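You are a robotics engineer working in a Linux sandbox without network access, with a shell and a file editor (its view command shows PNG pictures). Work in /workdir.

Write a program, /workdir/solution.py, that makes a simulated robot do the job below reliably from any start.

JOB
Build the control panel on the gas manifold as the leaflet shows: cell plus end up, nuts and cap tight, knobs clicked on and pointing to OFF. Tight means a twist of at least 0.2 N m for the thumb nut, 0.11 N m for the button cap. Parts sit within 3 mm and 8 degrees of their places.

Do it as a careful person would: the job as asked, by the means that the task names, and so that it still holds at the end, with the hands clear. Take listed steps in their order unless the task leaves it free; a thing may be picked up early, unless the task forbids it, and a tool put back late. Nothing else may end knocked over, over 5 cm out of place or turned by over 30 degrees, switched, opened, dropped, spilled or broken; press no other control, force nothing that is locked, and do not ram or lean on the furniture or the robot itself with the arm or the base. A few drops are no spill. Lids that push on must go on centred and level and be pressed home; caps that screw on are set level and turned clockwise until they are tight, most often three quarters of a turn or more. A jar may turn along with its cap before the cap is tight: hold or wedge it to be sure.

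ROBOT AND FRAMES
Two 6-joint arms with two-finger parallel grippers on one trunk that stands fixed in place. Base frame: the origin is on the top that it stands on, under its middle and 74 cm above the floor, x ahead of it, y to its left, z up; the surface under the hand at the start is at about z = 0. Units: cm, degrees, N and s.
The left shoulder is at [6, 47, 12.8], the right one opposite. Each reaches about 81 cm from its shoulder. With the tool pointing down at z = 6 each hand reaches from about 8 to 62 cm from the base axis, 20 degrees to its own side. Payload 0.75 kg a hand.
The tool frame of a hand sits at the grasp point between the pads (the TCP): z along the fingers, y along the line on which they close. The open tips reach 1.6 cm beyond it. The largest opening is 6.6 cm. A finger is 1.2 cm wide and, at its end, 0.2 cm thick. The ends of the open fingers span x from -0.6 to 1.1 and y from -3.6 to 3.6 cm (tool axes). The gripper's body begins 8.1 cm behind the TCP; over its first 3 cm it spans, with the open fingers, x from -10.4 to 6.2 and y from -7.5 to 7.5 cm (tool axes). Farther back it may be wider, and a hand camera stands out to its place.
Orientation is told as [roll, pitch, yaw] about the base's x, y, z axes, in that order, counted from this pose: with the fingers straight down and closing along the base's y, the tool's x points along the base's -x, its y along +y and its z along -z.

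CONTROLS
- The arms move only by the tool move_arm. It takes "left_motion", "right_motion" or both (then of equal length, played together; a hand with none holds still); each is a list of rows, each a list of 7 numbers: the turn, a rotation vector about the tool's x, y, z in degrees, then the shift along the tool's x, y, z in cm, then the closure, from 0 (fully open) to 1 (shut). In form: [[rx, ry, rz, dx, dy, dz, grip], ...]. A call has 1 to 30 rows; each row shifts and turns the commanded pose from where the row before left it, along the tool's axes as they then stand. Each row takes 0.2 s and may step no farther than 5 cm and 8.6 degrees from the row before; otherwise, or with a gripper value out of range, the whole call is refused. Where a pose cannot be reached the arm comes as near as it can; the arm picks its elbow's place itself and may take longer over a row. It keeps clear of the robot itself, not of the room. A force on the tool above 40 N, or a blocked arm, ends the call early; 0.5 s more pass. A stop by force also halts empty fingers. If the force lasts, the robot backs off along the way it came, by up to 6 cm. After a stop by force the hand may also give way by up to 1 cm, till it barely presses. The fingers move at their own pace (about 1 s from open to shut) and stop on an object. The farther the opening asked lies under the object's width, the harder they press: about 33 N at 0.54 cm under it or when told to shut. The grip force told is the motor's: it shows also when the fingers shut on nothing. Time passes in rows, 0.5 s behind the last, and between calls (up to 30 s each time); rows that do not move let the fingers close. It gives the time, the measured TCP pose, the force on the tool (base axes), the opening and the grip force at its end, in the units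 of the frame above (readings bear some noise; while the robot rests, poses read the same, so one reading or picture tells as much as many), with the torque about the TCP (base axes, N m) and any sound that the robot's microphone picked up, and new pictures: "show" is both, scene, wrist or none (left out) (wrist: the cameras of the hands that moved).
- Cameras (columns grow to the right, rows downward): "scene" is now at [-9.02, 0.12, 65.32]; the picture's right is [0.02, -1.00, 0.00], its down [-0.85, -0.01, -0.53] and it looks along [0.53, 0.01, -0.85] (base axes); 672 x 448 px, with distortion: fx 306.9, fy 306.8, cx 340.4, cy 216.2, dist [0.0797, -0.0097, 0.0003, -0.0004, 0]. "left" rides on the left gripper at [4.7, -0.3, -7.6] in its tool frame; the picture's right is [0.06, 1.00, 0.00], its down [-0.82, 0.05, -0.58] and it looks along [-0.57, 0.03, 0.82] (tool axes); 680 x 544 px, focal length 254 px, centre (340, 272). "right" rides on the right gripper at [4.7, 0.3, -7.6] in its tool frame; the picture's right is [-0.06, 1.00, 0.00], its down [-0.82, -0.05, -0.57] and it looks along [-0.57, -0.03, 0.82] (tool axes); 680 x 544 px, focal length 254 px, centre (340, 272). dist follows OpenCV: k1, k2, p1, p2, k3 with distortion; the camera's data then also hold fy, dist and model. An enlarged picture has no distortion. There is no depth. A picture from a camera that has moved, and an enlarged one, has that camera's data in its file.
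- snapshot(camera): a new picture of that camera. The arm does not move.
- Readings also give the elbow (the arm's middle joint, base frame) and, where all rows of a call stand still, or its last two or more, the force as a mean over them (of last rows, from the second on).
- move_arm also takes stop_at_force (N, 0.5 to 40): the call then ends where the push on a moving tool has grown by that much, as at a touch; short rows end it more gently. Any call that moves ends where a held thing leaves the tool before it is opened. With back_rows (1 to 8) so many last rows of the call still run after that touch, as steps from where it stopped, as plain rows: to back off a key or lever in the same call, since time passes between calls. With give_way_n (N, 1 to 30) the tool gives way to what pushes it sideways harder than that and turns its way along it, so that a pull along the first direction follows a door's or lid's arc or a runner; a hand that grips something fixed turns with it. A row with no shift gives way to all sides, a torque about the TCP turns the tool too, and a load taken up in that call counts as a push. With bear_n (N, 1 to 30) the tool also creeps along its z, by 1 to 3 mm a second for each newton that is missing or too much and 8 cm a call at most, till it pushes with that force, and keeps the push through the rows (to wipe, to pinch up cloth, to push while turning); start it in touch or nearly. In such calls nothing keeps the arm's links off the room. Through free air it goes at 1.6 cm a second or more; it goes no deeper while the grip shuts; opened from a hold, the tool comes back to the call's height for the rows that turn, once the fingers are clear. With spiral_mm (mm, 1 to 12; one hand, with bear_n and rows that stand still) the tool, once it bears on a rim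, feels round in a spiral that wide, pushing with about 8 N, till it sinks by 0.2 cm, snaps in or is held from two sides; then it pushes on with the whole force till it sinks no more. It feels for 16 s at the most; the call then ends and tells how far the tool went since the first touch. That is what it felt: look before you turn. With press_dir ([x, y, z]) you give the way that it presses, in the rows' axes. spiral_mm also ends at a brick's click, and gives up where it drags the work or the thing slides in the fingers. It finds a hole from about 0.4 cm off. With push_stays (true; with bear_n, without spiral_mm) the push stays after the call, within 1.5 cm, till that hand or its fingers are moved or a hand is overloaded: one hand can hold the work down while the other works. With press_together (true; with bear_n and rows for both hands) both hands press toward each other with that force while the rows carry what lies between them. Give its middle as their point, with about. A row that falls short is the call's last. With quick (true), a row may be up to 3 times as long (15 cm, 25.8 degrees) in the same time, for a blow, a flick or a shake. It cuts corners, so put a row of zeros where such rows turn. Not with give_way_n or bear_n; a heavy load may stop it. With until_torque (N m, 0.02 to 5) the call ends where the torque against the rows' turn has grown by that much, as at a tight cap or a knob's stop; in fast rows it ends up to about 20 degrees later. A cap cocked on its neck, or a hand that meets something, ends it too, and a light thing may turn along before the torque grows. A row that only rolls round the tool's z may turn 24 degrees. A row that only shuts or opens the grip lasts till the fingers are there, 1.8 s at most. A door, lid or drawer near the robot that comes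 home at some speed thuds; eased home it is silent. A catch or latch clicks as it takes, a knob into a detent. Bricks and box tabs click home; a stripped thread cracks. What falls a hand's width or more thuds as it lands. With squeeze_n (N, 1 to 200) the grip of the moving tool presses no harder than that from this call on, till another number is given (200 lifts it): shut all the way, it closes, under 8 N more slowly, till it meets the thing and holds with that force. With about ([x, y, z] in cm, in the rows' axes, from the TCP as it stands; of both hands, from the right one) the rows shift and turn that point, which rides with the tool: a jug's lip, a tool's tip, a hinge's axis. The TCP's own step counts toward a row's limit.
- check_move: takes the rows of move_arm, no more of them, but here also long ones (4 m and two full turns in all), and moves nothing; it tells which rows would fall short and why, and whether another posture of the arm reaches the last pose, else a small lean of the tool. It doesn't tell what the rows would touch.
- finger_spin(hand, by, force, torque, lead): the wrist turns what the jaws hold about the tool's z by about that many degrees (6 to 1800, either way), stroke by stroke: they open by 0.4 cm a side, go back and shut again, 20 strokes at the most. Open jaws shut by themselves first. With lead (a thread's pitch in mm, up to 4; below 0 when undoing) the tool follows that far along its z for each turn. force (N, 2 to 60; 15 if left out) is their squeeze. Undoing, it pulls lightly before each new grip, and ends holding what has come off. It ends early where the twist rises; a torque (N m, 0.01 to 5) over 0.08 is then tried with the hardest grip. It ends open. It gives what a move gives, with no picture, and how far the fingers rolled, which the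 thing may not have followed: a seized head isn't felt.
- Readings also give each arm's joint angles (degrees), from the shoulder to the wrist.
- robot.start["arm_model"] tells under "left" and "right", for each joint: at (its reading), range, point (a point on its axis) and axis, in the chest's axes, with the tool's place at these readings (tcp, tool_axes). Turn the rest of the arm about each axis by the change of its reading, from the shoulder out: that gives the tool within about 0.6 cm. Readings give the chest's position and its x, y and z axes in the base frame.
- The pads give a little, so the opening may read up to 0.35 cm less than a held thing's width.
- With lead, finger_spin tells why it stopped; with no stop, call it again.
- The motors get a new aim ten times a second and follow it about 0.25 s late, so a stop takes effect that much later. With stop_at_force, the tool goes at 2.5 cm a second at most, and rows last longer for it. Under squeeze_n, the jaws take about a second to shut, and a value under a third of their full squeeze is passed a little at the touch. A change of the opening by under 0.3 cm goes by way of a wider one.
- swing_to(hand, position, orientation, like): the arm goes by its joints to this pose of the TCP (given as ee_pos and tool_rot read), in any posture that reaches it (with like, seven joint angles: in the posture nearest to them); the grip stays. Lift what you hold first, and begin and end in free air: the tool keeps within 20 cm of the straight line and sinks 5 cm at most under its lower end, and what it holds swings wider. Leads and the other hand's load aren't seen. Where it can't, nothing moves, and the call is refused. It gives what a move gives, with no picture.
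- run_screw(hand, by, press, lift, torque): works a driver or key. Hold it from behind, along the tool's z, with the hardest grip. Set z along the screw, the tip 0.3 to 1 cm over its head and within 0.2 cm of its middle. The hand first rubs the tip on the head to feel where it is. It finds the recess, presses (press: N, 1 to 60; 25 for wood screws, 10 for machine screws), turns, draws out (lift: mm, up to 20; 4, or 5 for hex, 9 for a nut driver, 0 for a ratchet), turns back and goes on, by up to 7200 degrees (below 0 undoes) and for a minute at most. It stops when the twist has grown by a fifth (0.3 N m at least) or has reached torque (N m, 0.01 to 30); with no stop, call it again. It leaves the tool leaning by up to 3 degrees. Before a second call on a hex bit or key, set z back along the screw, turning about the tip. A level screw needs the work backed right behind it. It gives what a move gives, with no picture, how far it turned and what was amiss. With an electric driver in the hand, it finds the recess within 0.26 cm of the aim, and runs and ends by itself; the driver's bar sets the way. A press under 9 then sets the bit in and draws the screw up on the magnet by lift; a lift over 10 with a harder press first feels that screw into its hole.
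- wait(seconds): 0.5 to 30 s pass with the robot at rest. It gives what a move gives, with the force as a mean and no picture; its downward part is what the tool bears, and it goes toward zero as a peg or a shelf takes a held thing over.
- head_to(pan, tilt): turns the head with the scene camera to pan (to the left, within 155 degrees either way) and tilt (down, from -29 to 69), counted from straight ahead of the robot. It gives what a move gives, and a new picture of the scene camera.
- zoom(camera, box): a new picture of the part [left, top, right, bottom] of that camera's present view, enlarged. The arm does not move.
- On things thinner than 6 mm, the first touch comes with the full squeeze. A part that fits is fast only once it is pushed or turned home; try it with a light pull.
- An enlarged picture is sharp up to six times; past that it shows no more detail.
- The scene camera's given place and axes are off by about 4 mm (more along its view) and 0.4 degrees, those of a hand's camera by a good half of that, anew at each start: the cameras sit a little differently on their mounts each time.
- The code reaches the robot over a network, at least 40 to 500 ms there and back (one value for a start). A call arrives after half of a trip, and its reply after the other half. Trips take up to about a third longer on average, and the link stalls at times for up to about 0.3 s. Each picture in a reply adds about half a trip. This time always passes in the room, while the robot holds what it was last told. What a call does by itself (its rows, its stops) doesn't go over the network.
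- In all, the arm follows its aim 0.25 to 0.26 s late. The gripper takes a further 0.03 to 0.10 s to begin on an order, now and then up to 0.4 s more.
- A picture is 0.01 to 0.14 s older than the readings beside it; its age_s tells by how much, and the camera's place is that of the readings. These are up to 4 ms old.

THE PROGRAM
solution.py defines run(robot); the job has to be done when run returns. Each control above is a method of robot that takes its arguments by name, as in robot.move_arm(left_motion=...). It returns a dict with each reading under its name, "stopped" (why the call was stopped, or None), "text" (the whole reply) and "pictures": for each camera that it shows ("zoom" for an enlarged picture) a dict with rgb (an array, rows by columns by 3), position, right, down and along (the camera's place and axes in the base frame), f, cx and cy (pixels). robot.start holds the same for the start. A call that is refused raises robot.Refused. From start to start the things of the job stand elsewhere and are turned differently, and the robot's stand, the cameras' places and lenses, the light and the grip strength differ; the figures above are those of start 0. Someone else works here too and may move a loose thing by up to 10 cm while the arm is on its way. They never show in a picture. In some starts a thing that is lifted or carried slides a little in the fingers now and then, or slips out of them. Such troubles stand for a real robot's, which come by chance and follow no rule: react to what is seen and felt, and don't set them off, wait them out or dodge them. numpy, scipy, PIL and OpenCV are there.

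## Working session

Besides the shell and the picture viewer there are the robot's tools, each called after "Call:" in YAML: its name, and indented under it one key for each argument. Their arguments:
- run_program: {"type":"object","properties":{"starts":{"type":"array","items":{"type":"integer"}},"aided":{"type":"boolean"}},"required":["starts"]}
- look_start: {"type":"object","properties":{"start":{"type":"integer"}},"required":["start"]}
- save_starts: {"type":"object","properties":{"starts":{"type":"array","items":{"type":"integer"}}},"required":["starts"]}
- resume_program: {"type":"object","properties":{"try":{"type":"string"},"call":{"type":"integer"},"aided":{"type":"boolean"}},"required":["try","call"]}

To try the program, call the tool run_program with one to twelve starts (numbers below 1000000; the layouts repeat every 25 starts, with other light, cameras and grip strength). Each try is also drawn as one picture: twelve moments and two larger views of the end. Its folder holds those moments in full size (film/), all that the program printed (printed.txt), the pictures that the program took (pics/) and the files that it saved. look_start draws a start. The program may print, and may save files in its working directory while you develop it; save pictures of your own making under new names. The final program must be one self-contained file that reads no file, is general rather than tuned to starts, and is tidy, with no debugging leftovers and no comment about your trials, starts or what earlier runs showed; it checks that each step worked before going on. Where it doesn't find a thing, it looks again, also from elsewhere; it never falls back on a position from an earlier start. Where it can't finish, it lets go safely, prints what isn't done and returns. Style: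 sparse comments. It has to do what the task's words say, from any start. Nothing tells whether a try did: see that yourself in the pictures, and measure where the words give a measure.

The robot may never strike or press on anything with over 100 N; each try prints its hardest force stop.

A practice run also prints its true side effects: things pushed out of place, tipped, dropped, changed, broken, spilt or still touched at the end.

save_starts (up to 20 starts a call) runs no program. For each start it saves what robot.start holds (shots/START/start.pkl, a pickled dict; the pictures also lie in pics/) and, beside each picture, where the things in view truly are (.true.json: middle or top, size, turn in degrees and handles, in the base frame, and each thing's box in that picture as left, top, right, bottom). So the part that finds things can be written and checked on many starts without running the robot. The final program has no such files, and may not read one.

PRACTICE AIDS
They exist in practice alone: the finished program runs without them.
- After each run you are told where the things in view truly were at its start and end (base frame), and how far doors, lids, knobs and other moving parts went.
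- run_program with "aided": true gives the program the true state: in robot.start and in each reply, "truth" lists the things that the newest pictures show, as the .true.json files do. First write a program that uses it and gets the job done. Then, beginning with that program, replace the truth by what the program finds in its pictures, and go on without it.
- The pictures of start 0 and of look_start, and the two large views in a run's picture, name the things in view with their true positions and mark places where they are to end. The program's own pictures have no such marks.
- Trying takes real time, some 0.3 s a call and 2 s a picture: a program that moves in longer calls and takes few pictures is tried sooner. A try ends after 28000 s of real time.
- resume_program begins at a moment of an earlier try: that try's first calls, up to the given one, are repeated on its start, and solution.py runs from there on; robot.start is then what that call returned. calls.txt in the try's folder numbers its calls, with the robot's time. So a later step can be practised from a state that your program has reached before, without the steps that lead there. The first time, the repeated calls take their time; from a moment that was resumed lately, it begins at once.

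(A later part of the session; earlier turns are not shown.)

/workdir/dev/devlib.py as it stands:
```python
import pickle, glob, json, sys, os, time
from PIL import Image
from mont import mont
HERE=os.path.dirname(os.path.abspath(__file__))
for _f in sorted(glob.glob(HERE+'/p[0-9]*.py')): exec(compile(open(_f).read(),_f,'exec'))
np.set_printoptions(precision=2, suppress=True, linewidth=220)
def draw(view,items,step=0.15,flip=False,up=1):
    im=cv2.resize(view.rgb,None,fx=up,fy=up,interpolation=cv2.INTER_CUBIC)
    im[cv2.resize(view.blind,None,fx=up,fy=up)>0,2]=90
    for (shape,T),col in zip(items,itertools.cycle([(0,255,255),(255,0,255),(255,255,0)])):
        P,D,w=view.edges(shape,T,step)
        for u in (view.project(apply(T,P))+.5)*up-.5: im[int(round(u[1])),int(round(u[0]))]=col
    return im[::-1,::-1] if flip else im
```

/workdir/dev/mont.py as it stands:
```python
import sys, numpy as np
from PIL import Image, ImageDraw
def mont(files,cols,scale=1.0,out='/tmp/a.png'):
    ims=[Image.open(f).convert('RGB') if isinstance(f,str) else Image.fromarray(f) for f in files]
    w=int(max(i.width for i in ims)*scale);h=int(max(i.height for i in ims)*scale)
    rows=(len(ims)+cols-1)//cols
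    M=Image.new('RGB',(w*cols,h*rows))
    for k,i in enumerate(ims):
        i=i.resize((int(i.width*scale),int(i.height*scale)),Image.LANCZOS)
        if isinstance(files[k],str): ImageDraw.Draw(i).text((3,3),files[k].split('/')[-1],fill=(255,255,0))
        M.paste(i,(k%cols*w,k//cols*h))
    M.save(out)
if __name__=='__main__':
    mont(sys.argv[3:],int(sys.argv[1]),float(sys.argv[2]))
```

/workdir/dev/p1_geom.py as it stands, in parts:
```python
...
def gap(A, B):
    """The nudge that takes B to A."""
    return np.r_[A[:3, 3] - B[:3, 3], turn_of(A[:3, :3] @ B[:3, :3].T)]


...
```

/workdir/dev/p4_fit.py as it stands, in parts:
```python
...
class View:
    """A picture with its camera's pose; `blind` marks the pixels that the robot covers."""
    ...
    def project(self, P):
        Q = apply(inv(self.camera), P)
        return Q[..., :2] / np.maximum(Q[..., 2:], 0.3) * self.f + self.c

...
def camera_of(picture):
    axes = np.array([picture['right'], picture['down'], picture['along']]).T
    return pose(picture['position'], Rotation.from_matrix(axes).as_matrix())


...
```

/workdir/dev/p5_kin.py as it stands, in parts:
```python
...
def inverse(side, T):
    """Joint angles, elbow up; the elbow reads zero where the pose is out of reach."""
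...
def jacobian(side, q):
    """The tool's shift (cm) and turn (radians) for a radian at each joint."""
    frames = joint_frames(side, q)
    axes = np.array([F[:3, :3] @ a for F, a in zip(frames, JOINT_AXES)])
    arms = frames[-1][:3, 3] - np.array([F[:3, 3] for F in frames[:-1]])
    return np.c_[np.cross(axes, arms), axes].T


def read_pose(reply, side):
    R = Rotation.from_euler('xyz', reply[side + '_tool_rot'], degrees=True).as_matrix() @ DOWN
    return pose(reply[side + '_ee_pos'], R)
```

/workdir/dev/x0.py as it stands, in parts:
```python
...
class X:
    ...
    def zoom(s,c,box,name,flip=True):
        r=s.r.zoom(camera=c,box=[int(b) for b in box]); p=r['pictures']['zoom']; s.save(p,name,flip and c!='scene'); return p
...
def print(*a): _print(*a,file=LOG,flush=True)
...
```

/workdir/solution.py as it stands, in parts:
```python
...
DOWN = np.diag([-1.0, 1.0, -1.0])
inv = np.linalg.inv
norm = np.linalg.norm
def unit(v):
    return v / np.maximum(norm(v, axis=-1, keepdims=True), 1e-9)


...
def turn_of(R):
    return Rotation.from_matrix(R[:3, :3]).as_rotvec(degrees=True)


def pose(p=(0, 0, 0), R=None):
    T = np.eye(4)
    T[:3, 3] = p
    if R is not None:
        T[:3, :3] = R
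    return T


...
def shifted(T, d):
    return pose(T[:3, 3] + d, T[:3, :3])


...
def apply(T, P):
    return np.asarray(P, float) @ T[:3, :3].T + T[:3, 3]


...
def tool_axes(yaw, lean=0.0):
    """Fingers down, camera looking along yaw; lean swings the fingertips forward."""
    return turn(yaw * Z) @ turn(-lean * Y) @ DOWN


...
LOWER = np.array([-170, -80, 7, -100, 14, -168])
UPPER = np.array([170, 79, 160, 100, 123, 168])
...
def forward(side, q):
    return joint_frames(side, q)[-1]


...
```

```bash
cd /workdir/dev; cat > /tmp/m.py <<'EOF'
import sys; sys.path.insert(0,'/workdir/dev')
from devlib import *
D=pickle.load(open(f'../runs/009_start0/D.pkl','rb'))
for k,(h,cmd,n,pad,l) in enumerate(D[:24]):
    T=read_pose(l,h); q=inverse(h,T); J=jacobian(h,q); tau=J[:3].T@np.array(l[h+'_force'])/100+J[3:].T@np.array(l[h+'_torque'])
    print(k,gap(cmd,T),'qc',inverse(h,cmd)-[0,11.31,-11.31,0,0,0],np.array(l[h+'_joint angles'])[[0,1,3,4,5,6]],'tau',tau)
EOF
python3 /tmp/m.py
```

```text
0 [ 0.1   0.18 -0.34  0.    0.    0.3 ] qc [54.32 24.84 68.08  0.   87.07 34.32] [54.3 24.4 68.1  0.  87.4 34.5] tau [-0.03  0.8   1.46  0.01  0.86  0.03]
1 [ 0.14 -0.03 -0.28  0.16  0.04 -0.12] qc [54.12 25.24 68.48  0.3  86.77 34.02] [54.3 25.3 67.9  0.2 87.4 34. ] tau [ 0.05 -0.09  0.61 -0.01  0.6   0.  ]
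2 [ 0.03 -0.12 -0.66 -0.25  0.51 -0.04] qc [53.92 25.64 68.88  0.6  86.47 33.72] [54.1 25.4 68.   0.4 87.1 33.9] tau [ 0.29 -0.78 -0.63  0.12 -0.11  0.  ]
3 [ 0.04 -0.16 -0.68 -0.54  0.38  0.04] qc [53.72 26.04 69.28  0.9  86.17 33.42] [53.8 25.8 68.4  1.  86.7 33.6] tau [-0.02 -1.04 -0.66 -0.05  0.03 -0.03]
4 [ 0.09 -0.2  -0.66 -0.43  0.62  0.1 ] qc [53.52 26.44 69.68  1.2  85.87 33.12] [53.8 26.1 69.   1.  86.2 33.5] tau [-0.01 -0.56 -0.4  -0.02  0.02 -0.02]
5 [ 0.16 -0.12 -0.55 -0.18  0.48  0.15] qc [53.32 26.84 70.08  1.5  85.57 32.82] [53.7 26.5 69.7  1.2 85.9 33.3] tau [ 0.25  0.01 -0.2   0.1  -0.14  0.02]
6 [ 0.14 -0.08 -0.56 -0.5   0.45  0.12] qc [53.12 27.24 70.48  1.8  85.27 32.52] [53.4 26.7 70.4  1.8 85.4 32.8] tau [ 0.04 -1.09 -0.68  0.01  0.04  0.02]
7 [ 0.11 -0.12 -0.56 -0.34  0.59  0.16] qc [52.92 27.64 70.88  2.1  84.97 32.22] [53.2 27.2 70.6  1.8 85.1 32.6] tau [ 0.38 -0.9  -0.71  0.18 -0.08  0.01]
8 [ 0.05 -0.11 -0.53 -0.29  0.48  0.2 ] qc [52.72 28.04 71.28  2.4  84.67 31.92] [52.9 27.7 70.8  2.2 85.  32.3] tau [-0.11 -0.31 -0.17 -0.07 -0.03 -0.01]
9 [ 0.02 -0.02 -0.73 -0.56  0.36  0.16] qc [52.52 28.44 71.68  2.7  84.37 31.62] [52.5 27.8 71.3  2.8 84.7 31.8] tau [ 0.16 -0.25 -0.17  0.05  0.02  0.  ]
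10 [ 0.02 -0.01 -0.69 -0.56  0.36  0.16] qc [52.52 28.44 71.68  2.7  84.37 31.62] [52.5 27.8 71.4  2.8 84.7 31.8] tau [ 0.38 -0.59 -0.38  0.12  0.05  0.02]
11 [-0.01  0.   -0.59 -0.43  0.3   0.25] qc [52.52 28.44 71.68  2.7  84.37 31.62] [52.5 27.9 71.5  2.8 84.6 31.8] tau [ 0.04 -0.45 -0.24 -0.02  0.08  0.04]
12 [ 0.03  0.08 -0.03  0.01 -0.05  0.29] qc [52.72 28.04 71.28  2.4  84.67 31.92] [52.7 27.9 71.5  2.5 84.6 32.1] tau [-0.09  0.43  0.37 -0.01  0.05 -0.01]
13 [ 0.13  0.19  0.49  0.34 -0.65  0.24] qc [52.92 27.64 70.88  2.1  84.97 32.22] [52.7 27.9 71.5  2.4 84.8 32.2] tau [-0.23  0.63  0.51 -0.11  0.03 -0.02]
14 [ 0.1   0.2   0.69  0.77 -0.68  0.27] qc [53.12 27.24 70.48  1.8  85.27 32.52] [53.  27.9 70.9  1.9 85.3 32.6] tau [0.54 0.53 0.56 0.24 0.25 0.  ]
15 [ 0.1   0.17  0.95  0.91 -1.04  0.12] qc [53.32 26.84 70.08  1.5  85.57 32.82] [53.2 27.9 70.3  1.8 85.7 32.8] tau [-0.04  0.5   0.85 -0.03  0.39  0.02]
16 [ 0.05  0.23  1.42  1.33 -1.29  0.05] qc [53.52 26.44 69.68  1.2  85.87 33.12] [53.3 27.9 70.2  1.5 85.8 32.9] tau [0.01 0.87 0.91 0.02 0.31 0.01]
17 [ 0.13  0.12  1.7   1.81 -1.1   0.07] qc [53.72 26.04 69.28  0.9  86.17 33.42] [53.8 27.8 69.7  0.8 86.1 33.5] tau [ 0.13  0.6   0.32  0.06 -0.1  -0.  ]
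18 [ 0.11  0.1   1.8   1.86 -1.17  0.01] qc [53.92 25.64 68.88  0.6  86.47 33.72] [54.  27.5 69.3  0.5 86.4 33.8] tau [-0.12  0.78  0.2  -0.02 -0.27  0.01]
19 [ 0.05  0.07  1.74  2.04 -1.3   0.04] qc [54.12 25.24 68.48  0.3  86.77 34.02] [54.2 27.4 68.4  0.2 87.2 34.1] tau [ 0.24  0.56  0.14  0.12 -0.19 -0.03]
20 [ 0.1   0.06  1.74  1.87 -1.34 -0.02] qc [54.32 24.84 68.08  0.   87.07 34.32] [54.4 26.8 68.4  0.  87.2 34.3] tau [-0.03  0.52  0.02  0.02 -0.24 -0.  ]
21 [ 0.07  0.05  1.69  1.74 -1.28 -0.02] qc [54.32 24.84 68.08  0.   87.07 34.32] [54.4 26.7 68.3  0.  87.2 34.3] tau [ 0.05  0.8   0.39  0.06 -0.11  0.02]
22 [ 0.07  0.    1.56  1.68 -1.09 -0.12] qc [54.32 24.84 68.08  0.   87.07 34.32] [54.4 26.6 68.3  0.  87.2 34.3] tau [-0.33  0.23 -0.13 -0.12 -0.25 -0.  ]
23 [ 0.09  0.05  1.38  1.38 -0.89  0.2 ] qc [54.52 25.24 67.68 -0.3  87.37 34.02] [54.6 26.6 68.2 -0.3 87.2 34.3] tau [-0.19  0.4   0.21  0.   -0.06  0.04]
```

```bash
cd /workdir/dev
cat > p6_arm.py <<'EOF'
# ---------------------------------------------------------------- an arm

OPEN = 6.6
WRIST, ALL_JOINTS = [3, 4, 5], [0, 1, 2, 3, 4, 5]


class Trouble(Exception):
    """A step did not go as planned."""


class Arm:
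    """Moves a hand in true poses, making up for the joints' offsets and friction."""

    def __init__(self, robot, side):
        self.robot, self.side = robot, side
        self.offsets = np.zeros(6)
        self.given_mount = inv(read_pose(robot.start, side)) @ camera_of(robot.start['pictures'][side])
        self.mount = self.given_mount
        self.lead = {1: np.array([0.13, 0.5, 0.15, 0.13, 0.13, 0.13]),
                     -1: np.array([-0.13, -1.4, -0.55, -0.13, -0.2, -0.13])}
        self.closure = 0.0
        self.take(robot.start)
        self.lose_aim()

    def take(self, reply):
        self.reply = reply
        self.q = inverse(self.side, read_pose(reply, self.side))
        self.width = reply[self.side + '_grip_width']
        self.force = np.array(reply[self.side + '_force'])
        return reply

    def lose_aim(self):
        self.aim, self.way, self.aim_known = self.q.copy(), np.zeros(6), False

    @property
    def tool(self):
        return forward(self.side, self.q + self.offsets)

    def joints_for(self, T):
        return inverse(self.side, T) - self.offsets

    def reaches(self, T, margin=0.0):
        q = self.joints_for(T)
        return bool((q > LOWER + margin).all() and (q < UPPER - margin).all())

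    def send(self, aims, **options):
        """Plays joint aims as rows. Returns why the call ended early, or None."""
        rows, here = [], forward(self.side, self.aim)
        for start, end in zip([self.aim] + aims, aims):
            d = gap(forward(self.side, end), here)
            n = int(max(norm(d[:3]) / 4.6, norm(d[3:]) / 8.2)) + 1
            for i in range(1, n + 1):
                there = forward(self.side, start + (end - start) * i / n)
                step = inv(here) @ there
                rows.append([*map(float, turn_of(step)), *map(float, step[:3, 3]), self.closure])
                here = there
        for i in range(0, len(rows), 30):
            reply = self.take(self.robot.move_arm(**{self.side + '_motion': rows[i:i + 30]}, **options))
            short = [key for key in reply if 'out of reach' in key or 'short' in key]
            if reply['stopped'] or short:
                self.lose_aim()
                self.aim_known = 'now the measured' in (reply['stopped'] or '')
                return reply['stopped'] or short[0]
        self.aim = aims[-1].copy()
        return None

    def set_aim(self):
        """Restores the knowledge of the commanded pose; the hand must be in free air."""
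        T = forward(self.side, self.q + (self.lead[1] + self.lead[-1]) / 2)
        angles = Rotation.from_matrix(T[:3, :3] @ DOWN).as_euler('xyz', degrees=True)
        self.take(self.robot.swing_to(hand=self.side, position=T[:3, 3].tolist(), orientation=angles.tolist(),
                                      like=list(self.reply[self.side + '_joint angles'])))
        self.aim, self.way, self.aim_known = inverse(self.side, T), np.zeros(6), True

    def follow(self, path, free=True, **options):
        """Leads the joints along a path of angles, each aim ahead of its joint by the friction band."""
        start, aims = self.q.copy(), []
        lead, turned, way = self.aim - self.q, self.q.copy(), self.way.copy()
        for q in path:
            moved = np.abs(q - turned) > 0.08
            now = np.where(moved, np.sign(q - turned), way)
            lead = np.where(now != way, np.where(now > 0, self.lead[1], self.lead[-1]), lead)
            way, turned = now, np.where(moved, q, turned)
            aims.append(q + lead)
        stopped = self.send(aims + aims[-1:], **options)
        if stopped:
            return stopped
        self.way = way
        last = path[-min(len(path), 5)] if len(path) > 5 else start
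        for j in np.flatnonzero((self.q - last) * way > 0.6) if free and self.aim_known else ():
            band = self.lead[int(way[j])]
            band[j] += (0.7 if j == 1 else 0.3) * (self.aim[j] - self.q[j] - band[j])
        return None

    def path(self, goals, speed):
        """Joint angles for straight moves through the goals, easing in and out."""
        points, start = [], self.q + self.offsets
        for goal in goals:
            end = inverse(self.side, goal)
            A = forward(self.side, start)
            n = int(max(norm(goal[:3, 3] - A[:3, 3]) / 0.25, np.abs(end - start).max() / 1.0)) + 1
            for s in np.arange(1, n + 1) / n:
                B = forward(self.side, start + s * (end - start))
                q = inverse(self.side, pose(A[:3, 3] + s * (goal[:3, 3] - A[:3, 3]), B[:3, :3]))
                points.append(q if q[2] > LOWER[2] else start + s * (end - start))
            start = end
        poses = [self.tool] + [forward(self.side, q) for q in points]
        steps = np.array([gap(b, a) for a, b in zip(poses, poses[1:])])
        effort = np.r_[0, np.cumsum(np.maximum(norm(steps[:, :3], axis=1) / speed, norm(steps[:, 3:], axis=1) / 38) + 1e-6)]
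        n = int(effort[-1] / 0.2) + 2
        pace = np.minimum(np.minimum(np.arange(n) + 0.7, np.arange(n)[::-1] + 0.45), 1)
        marks = np.cumsum(pace) / pace.sum() * effort[-1]
        points = np.array([self.q + self.offsets] + points)
        return list(np.array([np.interp(marks, effort, column) for column in points.T]).T - self.offsets)

    def move(self, *goals, speed=18.0, **options):
        stopped = self.follow(self.path(goals, speed), **options)
        if stopped:
            raise Trouble(stopped)

    def miss(self, goal, point):
        """How far the given point of the tool, and its attitude, are from the goal."""
        return gap(goal @ pose(point), self.tool @ pose(point))

    def trim(self, goal, point=(0, 0, 0), side=0.04, height=0.12, tilt=1.0, spin=0.6, tries=6):
        """Closes in on the goal, with as few of the big, sticky joints as will do."""
        limits = np.array([side, side, height, tilt, tilt, spin])
        for attempt in range(tries + 1):
            miss = self.miss(goal, point) / limits
            if max(norm(miss[:2]), abs(miss[2]), norm(miss[3:5]), abs(miss[5])) < 1:
                return True
            if attempt == tries:
                return False
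            J = jacobian(self.side, self.q + self.offsets)
            J[:3] += np.cross(J[3:].T, self.tool[:3, :3] @ point).T
            J = np.r_[np.radians(J[:3]), J[3:]] / limits[:, None]
            for joints in (WRIST, [1] + WRIST, [0] + WRIST, [0, 1] + WRIST, [1, 2] + WRIST, ALL_JOINTS):
                step = np.zeros(6)
                step[joints] = np.linalg.lstsq(J[:, joints], miss, rcond=None)[0]
                left = miss - J @ step
                if max(abs(left[2]), norm(left[3:5])) < 0.75:
                    break
            self.step(step)

    def step(self, change, **options):
        """A small change of the joints' angles; joints that are not asked to move keep their aim."""
        way = np.where(np.abs(change) > 0.04, np.sign(change), 0)
        middle = (self.lead[1] + self.lead[-1]) / 2
        fresh = self.q + change + middle + 0.85 * (np.where(way > 0, self.lead[1], self.lead[-1]) - middle)
        aim = np.where(way == 0, self.aim, np.where(way == self.way, self.aim + change, fresh))
        self.way = np.where(way == 0, self.way, way)
        stopped = self.send([(self.aim + aim) / 2, aim], **options)
        if stopped:
            raise Trouble(stopped)

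    def set_width(self, width, **options):
        self.closure = float(np.clip(1 - width / OPEN, 0, 1))
        return self.send([self.aim], **options)

    def shoot(self, around=None, size=0.0):
        """A picture from the hand, enlarged to about `size` cm around a point if one is given."""
        if around is None:
            picture = self.robot.snapshot(camera=self.side)['pictures'][self.side]
        else:
            first = self.robot.start['pictures'][self.side]
            Q = apply(inv(self.tool @ self.mount), around)
            centre = Q[:2] / Q[2] * first['f'] + (first['cx'], first['cy'])
            picture = enlarge(self.robot, self.side, centre, size / Q[2] * first['f'])
        q = inverse(self.side, camera_of(picture) @ inv(self.given_mount))
        view = View(picture)
        view.q, view.arm, view.width = q, self, self.width
        self.place_view(view)
        return view

    def place_view(self, view):
        view.camera = forward(self.side, view.q + self.offsets) @ self.mount
        view.blind[:] = 0
        for corners in finger_hulls(view.width, 0.12 if self.offsets.any() else 0.45):
            uv = view.project(apply(view.camera @ inv(self.mount), corners))
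            cv2.fillConvexPoly(view.blind, cv2.convexHull(uv.astype(np.int32)), 1)


def finger_hulls(width, margin):
    """Corner points of two convex bodies, in the tool's frame, that hold the fingers."""
    levels = [((-0.55, 0.6), (0.0, 0.25), 1.6 + margin), ((-3.1, 2.5), (0.5, 3.0), -3.9), ((-3.1, 2.3), (1.0, 3.0), -6.5)]
    return [np.array([(x + margin * i, s * (width / 2 + y + margin * k), z) for xs, ys, z in levels
                      for x, i in zip(xs, (-1, 1)) for y, k in zip(ys, (-1, 1))]) for s in (1, -1)]


def enlarge(robot, camera, centre, height):
    """An enlarged picture whose box has about this middle and height in the camera's pixels."""
    size = np.array(robot.start['pictures'][camera]['rgb'].shape[1::-1])
    half = size / 2 * np.clip(height / size[1], 1 / 6, 0.95)
    centre = np.clip(centre, half, size - half)
    box = [int(round(v)) for v in (*(centre - half), *(centre + half))]
    return robot.zoom(camera=camera, box=box)['pictures']['zoom']


EOF
cat > dbg.py <<'EOF'
import pickle, time
from PIL import Image
np.set_printoptions(precision=2, suppress=True, linewidth=220)
LOG=open('log.txt','w')
def log(*a): print(*a,file=LOG,flush=True)
EOF
cat > e1.py <<'EOF'
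def run(robot):
    rng=np.random.default_rng(2)
    a=Arm(robot,'right'); b=Arm(robot,'left'); a.set_aim(); b.set_aim()
    b.move(pose([25,42,24],tool_axes(0)))
    for k in range(8):
        T=pose([rng.uniform(22,36),rng.uniform(-25,-2),12],tool_axes(rng.uniform(-20,90),0))
        t=a.reply['t']; a.move(shifted(T,4*Z),T); m=[a.miss(T,(0,0,2))]
        for i in range(7):
            if a.trim(T,(0,0,2),tries=1) and i: break
            m.append(a.miss(T,(0,0,2)))
        log(k,'t %.1f'%(a.reply['t']-t),'lat',np.array([norm(v[:2]) for v in m]),'z',np.array([v[2] for v in m]),'tilt',np.array([norm(v[3:5]) for v in m])[[0,-1]],a.lead[1][:3],a.lead[-1][:3])
        T2=shifted(T,-1.0*Z); a.move(T2,speed=2); log('   straight 1cm',a.miss(T2,(0,0,2)))
        a.trim(T2,(0,0,2)); P=a.tool; a.step(np.array([0,1.,0,0,-.0,0])); log('   shoulder',gap(a.tool,P))
        a.move(shifted(T,5*Z))
    a.set_width(0); T=pose([22,-14,5],tool_axes(60)); a.move(shifted(T,8*Z),T); a.trim(T)
    D=[]
    def rec(tag):
        r=a.reply; J=jacobian('right',a.q); F=a.force; tau=J[:3].T@F/100+J[3:].T@np.array(r['right_torque'])
        log(tag,'p',a.tool[:3,3],'e',a.aim-a.q,'F',F,'tau',tau)
    for k in range(13):
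        s=a.send([inverse('right',shifted(forward('right',a.aim),-.5*Z))]*3); rec('dn')
        if s or a.force[2]>24: log(s); break
    rad=unit(np.array([16,33,0.])); tan=np.cross(Z,rad)
    for d in(rad,rad,-rad,-rad,-rad,-rad,rad,rad,tan,tan,-tan,-tan,-tan,-tan):
        s=a.send([inverse('right',shifted(forward('right',a.aim),.5*d))]*3); rec('lat')
    a.move(shifted(T,8*Z))
EOF
cat > mk.sh <<'EOF'
#!/bin/sh
# usage: mk.sh extra files...
cd /workdir/dev; cat p[0-9]*.py "$@" > ../solution.py; python3 -m py_compile ../solution.py; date
EOF
chmod +x mk.sh; ./mk.sh dbg.py e1.py
```

```text
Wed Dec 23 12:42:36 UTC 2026
```

Call:
run_program:
  starts: [0]

```text
start 0: the program ran to its end; ended at 232 s after 157 calls; force stops 1, the hardest at 40 N; side effects: none; picture: runs/010_start0/film.png
truly, at the start (base frame, cm): panel fascia middle [14.6, -3.3, 0.9], turned -97.0 degrees; gas valve middle [29.7, -10.2, 2.6], turned 29.0 degrees; dial ring middle [48.1, -1.5, 0.6], turned -49.0 degrees; gas valve middle [45.7, -28.6, 2.6], turned -113.0 degrees; dial ring middle [28.7, 38.8, 0.6], turned 140.0 degrees; gas valve middle [48.4, -10.0, 2.6], turned -171.0 degrees; dial ring middle [59.1, 33.2, 0.6], turned -121.0 degrees; gas valve middle [42.1, -38.2, 2.6], turned -78.0 degrees; dial ring middle [17.1, 22.0, 0.6], turned 159.0 degrees; igniter cell middle [52.5, -39.4, 2.5], turned 121.0 degrees; valve knob middle [48.1, 19.9, 1.3], turned -12.0 degrees; valve knob middle [45.3, 45.2, 1.3], turned -44.0 degrees; valve knob middle [46.7, 33.0, 1.3], turned 67.0 degrees; valve knob middle [35.0, 26.2, 1.3], turned -170.0 degrees; thumb nut middle [48.4, -16.6, 0.9], turned 50.0 degrees; thumb nut middle [30.5, -44.3, 0.9], turned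 -135.0 degrees
truly, at the end (base frame, cm): panel fascia middle [14.6, -3.3, 0.9], turned -97.0 degrees; gas valve middle [29.7, -10.2, 2.6], turned 29.0 degrees; dial ring middle [48.1, -1.5, 0.6], turned -49.0 degrees; gas valve middle [45.7, -28.6, 2.6], turned -113.0 degrees; dial ring middle [28.7, 38.8, 0.6], turned 140.0 degrees; dial ring middle [59.1, 33.2, 0.6], turned -121.0 degrees; dial ring middle [17.1, 22.0, 0.6], turned 159.0 degrees; valve knob middle [48.1, 19.9, 1.3], turned -12.0 degrees; valve knob middle [45.3, 45.2, 1.3], turned -44.0 degrees; valve knob middle [46.7, 33.0, 1.3], turned 67.0 degrees; valve knob middle [35.0, 26.2, 1.3], turned -170.0 degrees; thumb nut middle [48.4, -16.6, 0.9], turned 50.0 degrees; thumb nut middle [30.5, -44.3, 0.9], turned -135.0 degrees; button cap middle [59.2, -36.6, 1.2], turned 138.0 degrees
```

```bash
cd /workdir/runs; cat 010_start0/log.txt
```

```text
0 t 14.5 lat [0.04 0.24 0.04 0.03 0.07] z [ 0.57  0.68  0.14 -0.15 -0.11] tilt [0.92 0.86] [ 0.14 -0.26  0.2 ] [-0.13 -1.4  -0.55]
   straight 1cm [-0.21 -0.03 -0.19 -0.27  0.42  0.17]
   shoulder [ 0.01 -0.04 -0.6  -0.81  0.41 -0.  ]
1 t 11.3 lat [0.21 0.09 0.02 0.03 0.12 0.05 0.02 0.09] z [ 0.05  0.22  0.23  0.2  -0.14 -0.12  0.16  0.15] tilt [0.32 0.28] [0.04 0.07 0.2 ] [-0.13 -1.78 -0.66]
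   straight 1cm [-0.03 -0.12 -0.22 -0.09  0.05 -0.16]
   shoulder [ 0.04  0.03 -0.66 -0.71  0.17  0.1 ]
2 t 12.1 lat [0.16 0.15 0.11 0.09 0.15 0.13 0.09 0.06] z [-0.04  0.09 -0.03 -0.04 -0.03 -0.14 -0.09  0.03] tilt [0.22 0.58] [0.04 0.06 0.26] [-0.17 -1.96 -0.72]
   straight 1cm [-0.05 -0.01 -0.02 -0.1  -0.02  0.15]
   shoulder [ 0.01 -0.04 -0.52 -0.72  0.58  0.1 ]
3 t 6.2 lat [0.1  0.11 0.1 ] z [0.24 0.32 0.29] tilt [0.32 0.28] [ 0.08 -0.04  0.16] [-0.17 -1.68 -0.9 ]
   straight 1cm [-0.11 -0.12 -0.11 -0.29  0.22  0.21]
   shoulder [-0.1  -0.1  -0.76 -1.06  0.76  0.01]
4 t 6.4 lat [0.14 0.1  0.18] z [0.14 0.27 0.11] tilt [0.32 0.  ] [ 0.17 -0.11  0.12] [-0.17 -2.02 -0.86]
   straight 1cm [-0.09 -0.08 -0.22 -0.36  0.05  0.21]
   shoulder [ 0.07  0.05 -0.62 -0.58  0.04 -0.09]
5 t 11.3 lat [0.13 0.13 0.08 0.06 0.03 0.1  0.05 0.07] z [ 0.25  0.4   0.37  0.12 -0.35  0.08  0.18  0.22] tilt [0.36 0.63] [ 0.16 -0.13  0.12] [-0.17 -2.23 -0.73]
   straight 1cm [-0.15 -0.13 -0.03 -0.05  0.28  0.04]
   shoulder [-0.11  0.08 -0.67 -0.38  0.51 -0.  ]
6 t 11.8 lat [0.46 0.2  0.05 0.1  0.12 0.05 0.14 0.04] z [0.19 0.08 0.05 0.05 0.04 0.01 0.01 0.03] tilt [0.22 0.32] [ 0.16 -0.13 -0.01] [-0.01 -2.19 -0.95]
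   straight 1cm [ 0.02 -0.05 -0.1  -0.1  -0.03  0.16]
   shoulder [ 0.    0.07 -0.49 -0.32  0.63  0.2 ]
7 t 12.0 lat [0.31 0.04 0.07 0.07 0.1  0.05 0.06] z [-0.03  0.26  0.29  0.25  0.09 -0.08 -0.29] tilt [0.22 1.03] [0.2  0.2  0.02] [-0.01 -1.97 -0.87]
   straight 1cm [-0.06 -0.08 -0.15 -0.18  0.08  0.01]
   shoulder [-0.16 -0.06 -0.97 -1.24  0.9  -0.  ]
dn p [ 22.02 -13.92   5.04] e [ 0.03 -1.13 -0.22  0.02 -0.02 -0.07] F [0.2 2.3 0.3] tau [ 0.28 -0.19 -0.77  0.14 -0.35  0.02]
dn p [ 22.04 -13.9    4.83] e [ 0.08 -0.56 -0.4  -0.05  0.19  0.12] F [1.  1.8 1.3] tau [-0.09 -0.57 -1.01  0.   -0.34  0.05]
dn p [ 22.07 -13.88   4.63] e [ 0.09 -0.03 -0.5  -0.01  0.26  0.11] F [0.8 2.2 1.8] tau [ 0.09 -0.77 -1.24  0.04 -0.4  -0.  ]
dn p [ 22.1  -13.81   4.3 ] e [ 0.07  0.19 -0.44  0.02  0.28  0.08] F [ 0.1 -0.2  0.1] tau [-0.11  0.04  0.09 -0.    0.09  0.04]
dn p [ 22.08 -13.83   3.91] e [ 0.06  0.3  -0.34  0.01 -0.03  0.08] F [-0.4  0.6  1.7] tau [ 0.2  -0.61 -0.51  0.15 -0.03  0.03]
dn p [ 22.1  -13.81   3.34] e [ 0.08  0.17 -0.32  0.    0.08  0.2 ] F [0.1 0.1 0.5] tau [-0.04 -0.13 -0.11  0.    0.04  0.02]
dn p [ 22.16 -13.71   2.93] e [ 0.09  0.1   0.    0.01 -0.17  0.11] F [0.1 1.4 1.6] tau [ 0.19 -0.61 -0.78  0.1  -0.16  0.  ]
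dn p [ 22.22 -13.71   2.39] e [ 0.17  0.06 -0.04  0.01  0.01  0.19] F [0.1 1.  1.6] tau [ 0.13 -0.64 -0.7   0.07 -0.15  0.  ]
dn p [ 22.18 -13.76   1.97] e [ 0.15  0.25 -0.14  0.01 -0.08  0.17] F [0.6 0.2 1.1] tau [-0.18 -0.4  -0.38 -0.02 -0.04  0.01]
dn p [ 22.19 -13.72   1.8 ] e [ 0.14  0.6   0.13  0.01 -0.7   0.16] F [-2.7 -3.  17.5] tau [ 0.37 -5.73 -2.42  0.18  0.94  0.04]
dn p [ 22.19 -13.72   1.8 ] e [ 0.18  1.37  0.15 -0.11 -1.19  0.39] F [ -6.  -10.6  30.5] tau [ 0.28 -9.34 -2.08  0.14  2.73  0.  ]
None
lat p [ 22.18 -13.72   1.8 ] e [ 0.17  2.12 -1.03 -0.11 -0.75  0.36] F [ -7.9 -16.8  25.7] tau [-0.12 -7.12  1.32  0.01  3.81  0.03]
lat p [ 22.33 -13.6    1.84] e [0. 0. 0. 0. 0. 0.] F [1.3 0.9 1. ] tau [-0.28 -0.47 -0.73 -0.15 -0.23 -0.01]
lat p [ 22.22 -13.81   1.81] e [-0.02 -0.33  0.43  0.02  0.1  -0.03] F [2.  5.4 3.5] tau [ 0.21 -1.86 -3.01  0.08 -1.11 -0.  ]
lat p [ 21.99 -14.21   1.82] e [-0.08 -0.33  0.44  0.04  0.18 -0.2 ] F [3.4 5.1 3.8] tau [-0.32 -2.03 -3.26 -0.12 -1.22  0.02]
lat p [ 21.8  -14.6    1.82] e [-0.03 -0.38  0.5  -0.09  0.28 -0.06] F [2.6 5.7 3.8] tau [ 0.08 -2.02 -3.33  0.02 -1.25 -0.02]
lat p [ 21.63 -14.98   1.83] e [-0.01 -0.49  0.7  -0.09  0.2  -0.04] F [2.3 4.4 3.4] tau [-0.05 -1.72 -2.72 -0.03 -0.98 -0.  ]
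lat p [ 21.58 -15.02   1.79] e [-0.04  0.2  -0.43 -0.11  0.44 -0.07] F [-0.8 -0.6 -1.2] tau [ 0.17  0.48  0.59  0.04  0.14 -0.01]
lat p [ 21.72 -14.73   2.06] e [-0.06  0.95 -0.92 -0.08  0.47 -0.1 ] F [-2.2 -2.6  0.1] tau [ 0.33  0.28  1.23  0.09  0.62 -0.03]
lat p [ 21.43 -14.43   2.03] e [ 0.11  0.7  -0.62 -0.07  0.42 -0.04] F [-2.3 -1.7  0.3] tau [ 0.49  0.1   0.85  0.19  0.44 -0.  ]
lat p [ 21.04 -14.2    2.04] e [ 0.24  0.72 -0.62 -0.2   0.52  0.27] F [-0.4 -3.   0.2] tau [-0.3   0.19  1.03 -0.13  0.53 -0.02]
lat p [ 21.29 -14.3    2.05] e [-0.18  0.64 -0.47 -0.06  0.34 -0.24] F [-1.2 -2.1  0.7] tau [ 0.07 -0.08  0.69  0.06  0.39  0.  ]
lat p [ 21.69 -14.49   2.05] e [-0.27  0.64 -0.47 -0.07  0.33 -0.33] F [-0.7 -1.6  0.9] tau [-0.05 -0.1   0.5  -0.02  0.38  0.03]
lat p [ 22.23 -14.72   2.06] e [-0.12  0.61 -0.4  -0.09  0.29 -0.17] F [-0.1 -0.8  0.7] tau [-0.11 -0.21  0.09 -0.04  0.1   0.01]
lat p [ 22.73 -14.96   2.05] e [-0.03  0.59 -0.4  -0.11  0.31  0.05] F [-1.9 -2.1  1. ] tau [ 0.24 -0.05  0.84  0.09  0.55  0.02]
```

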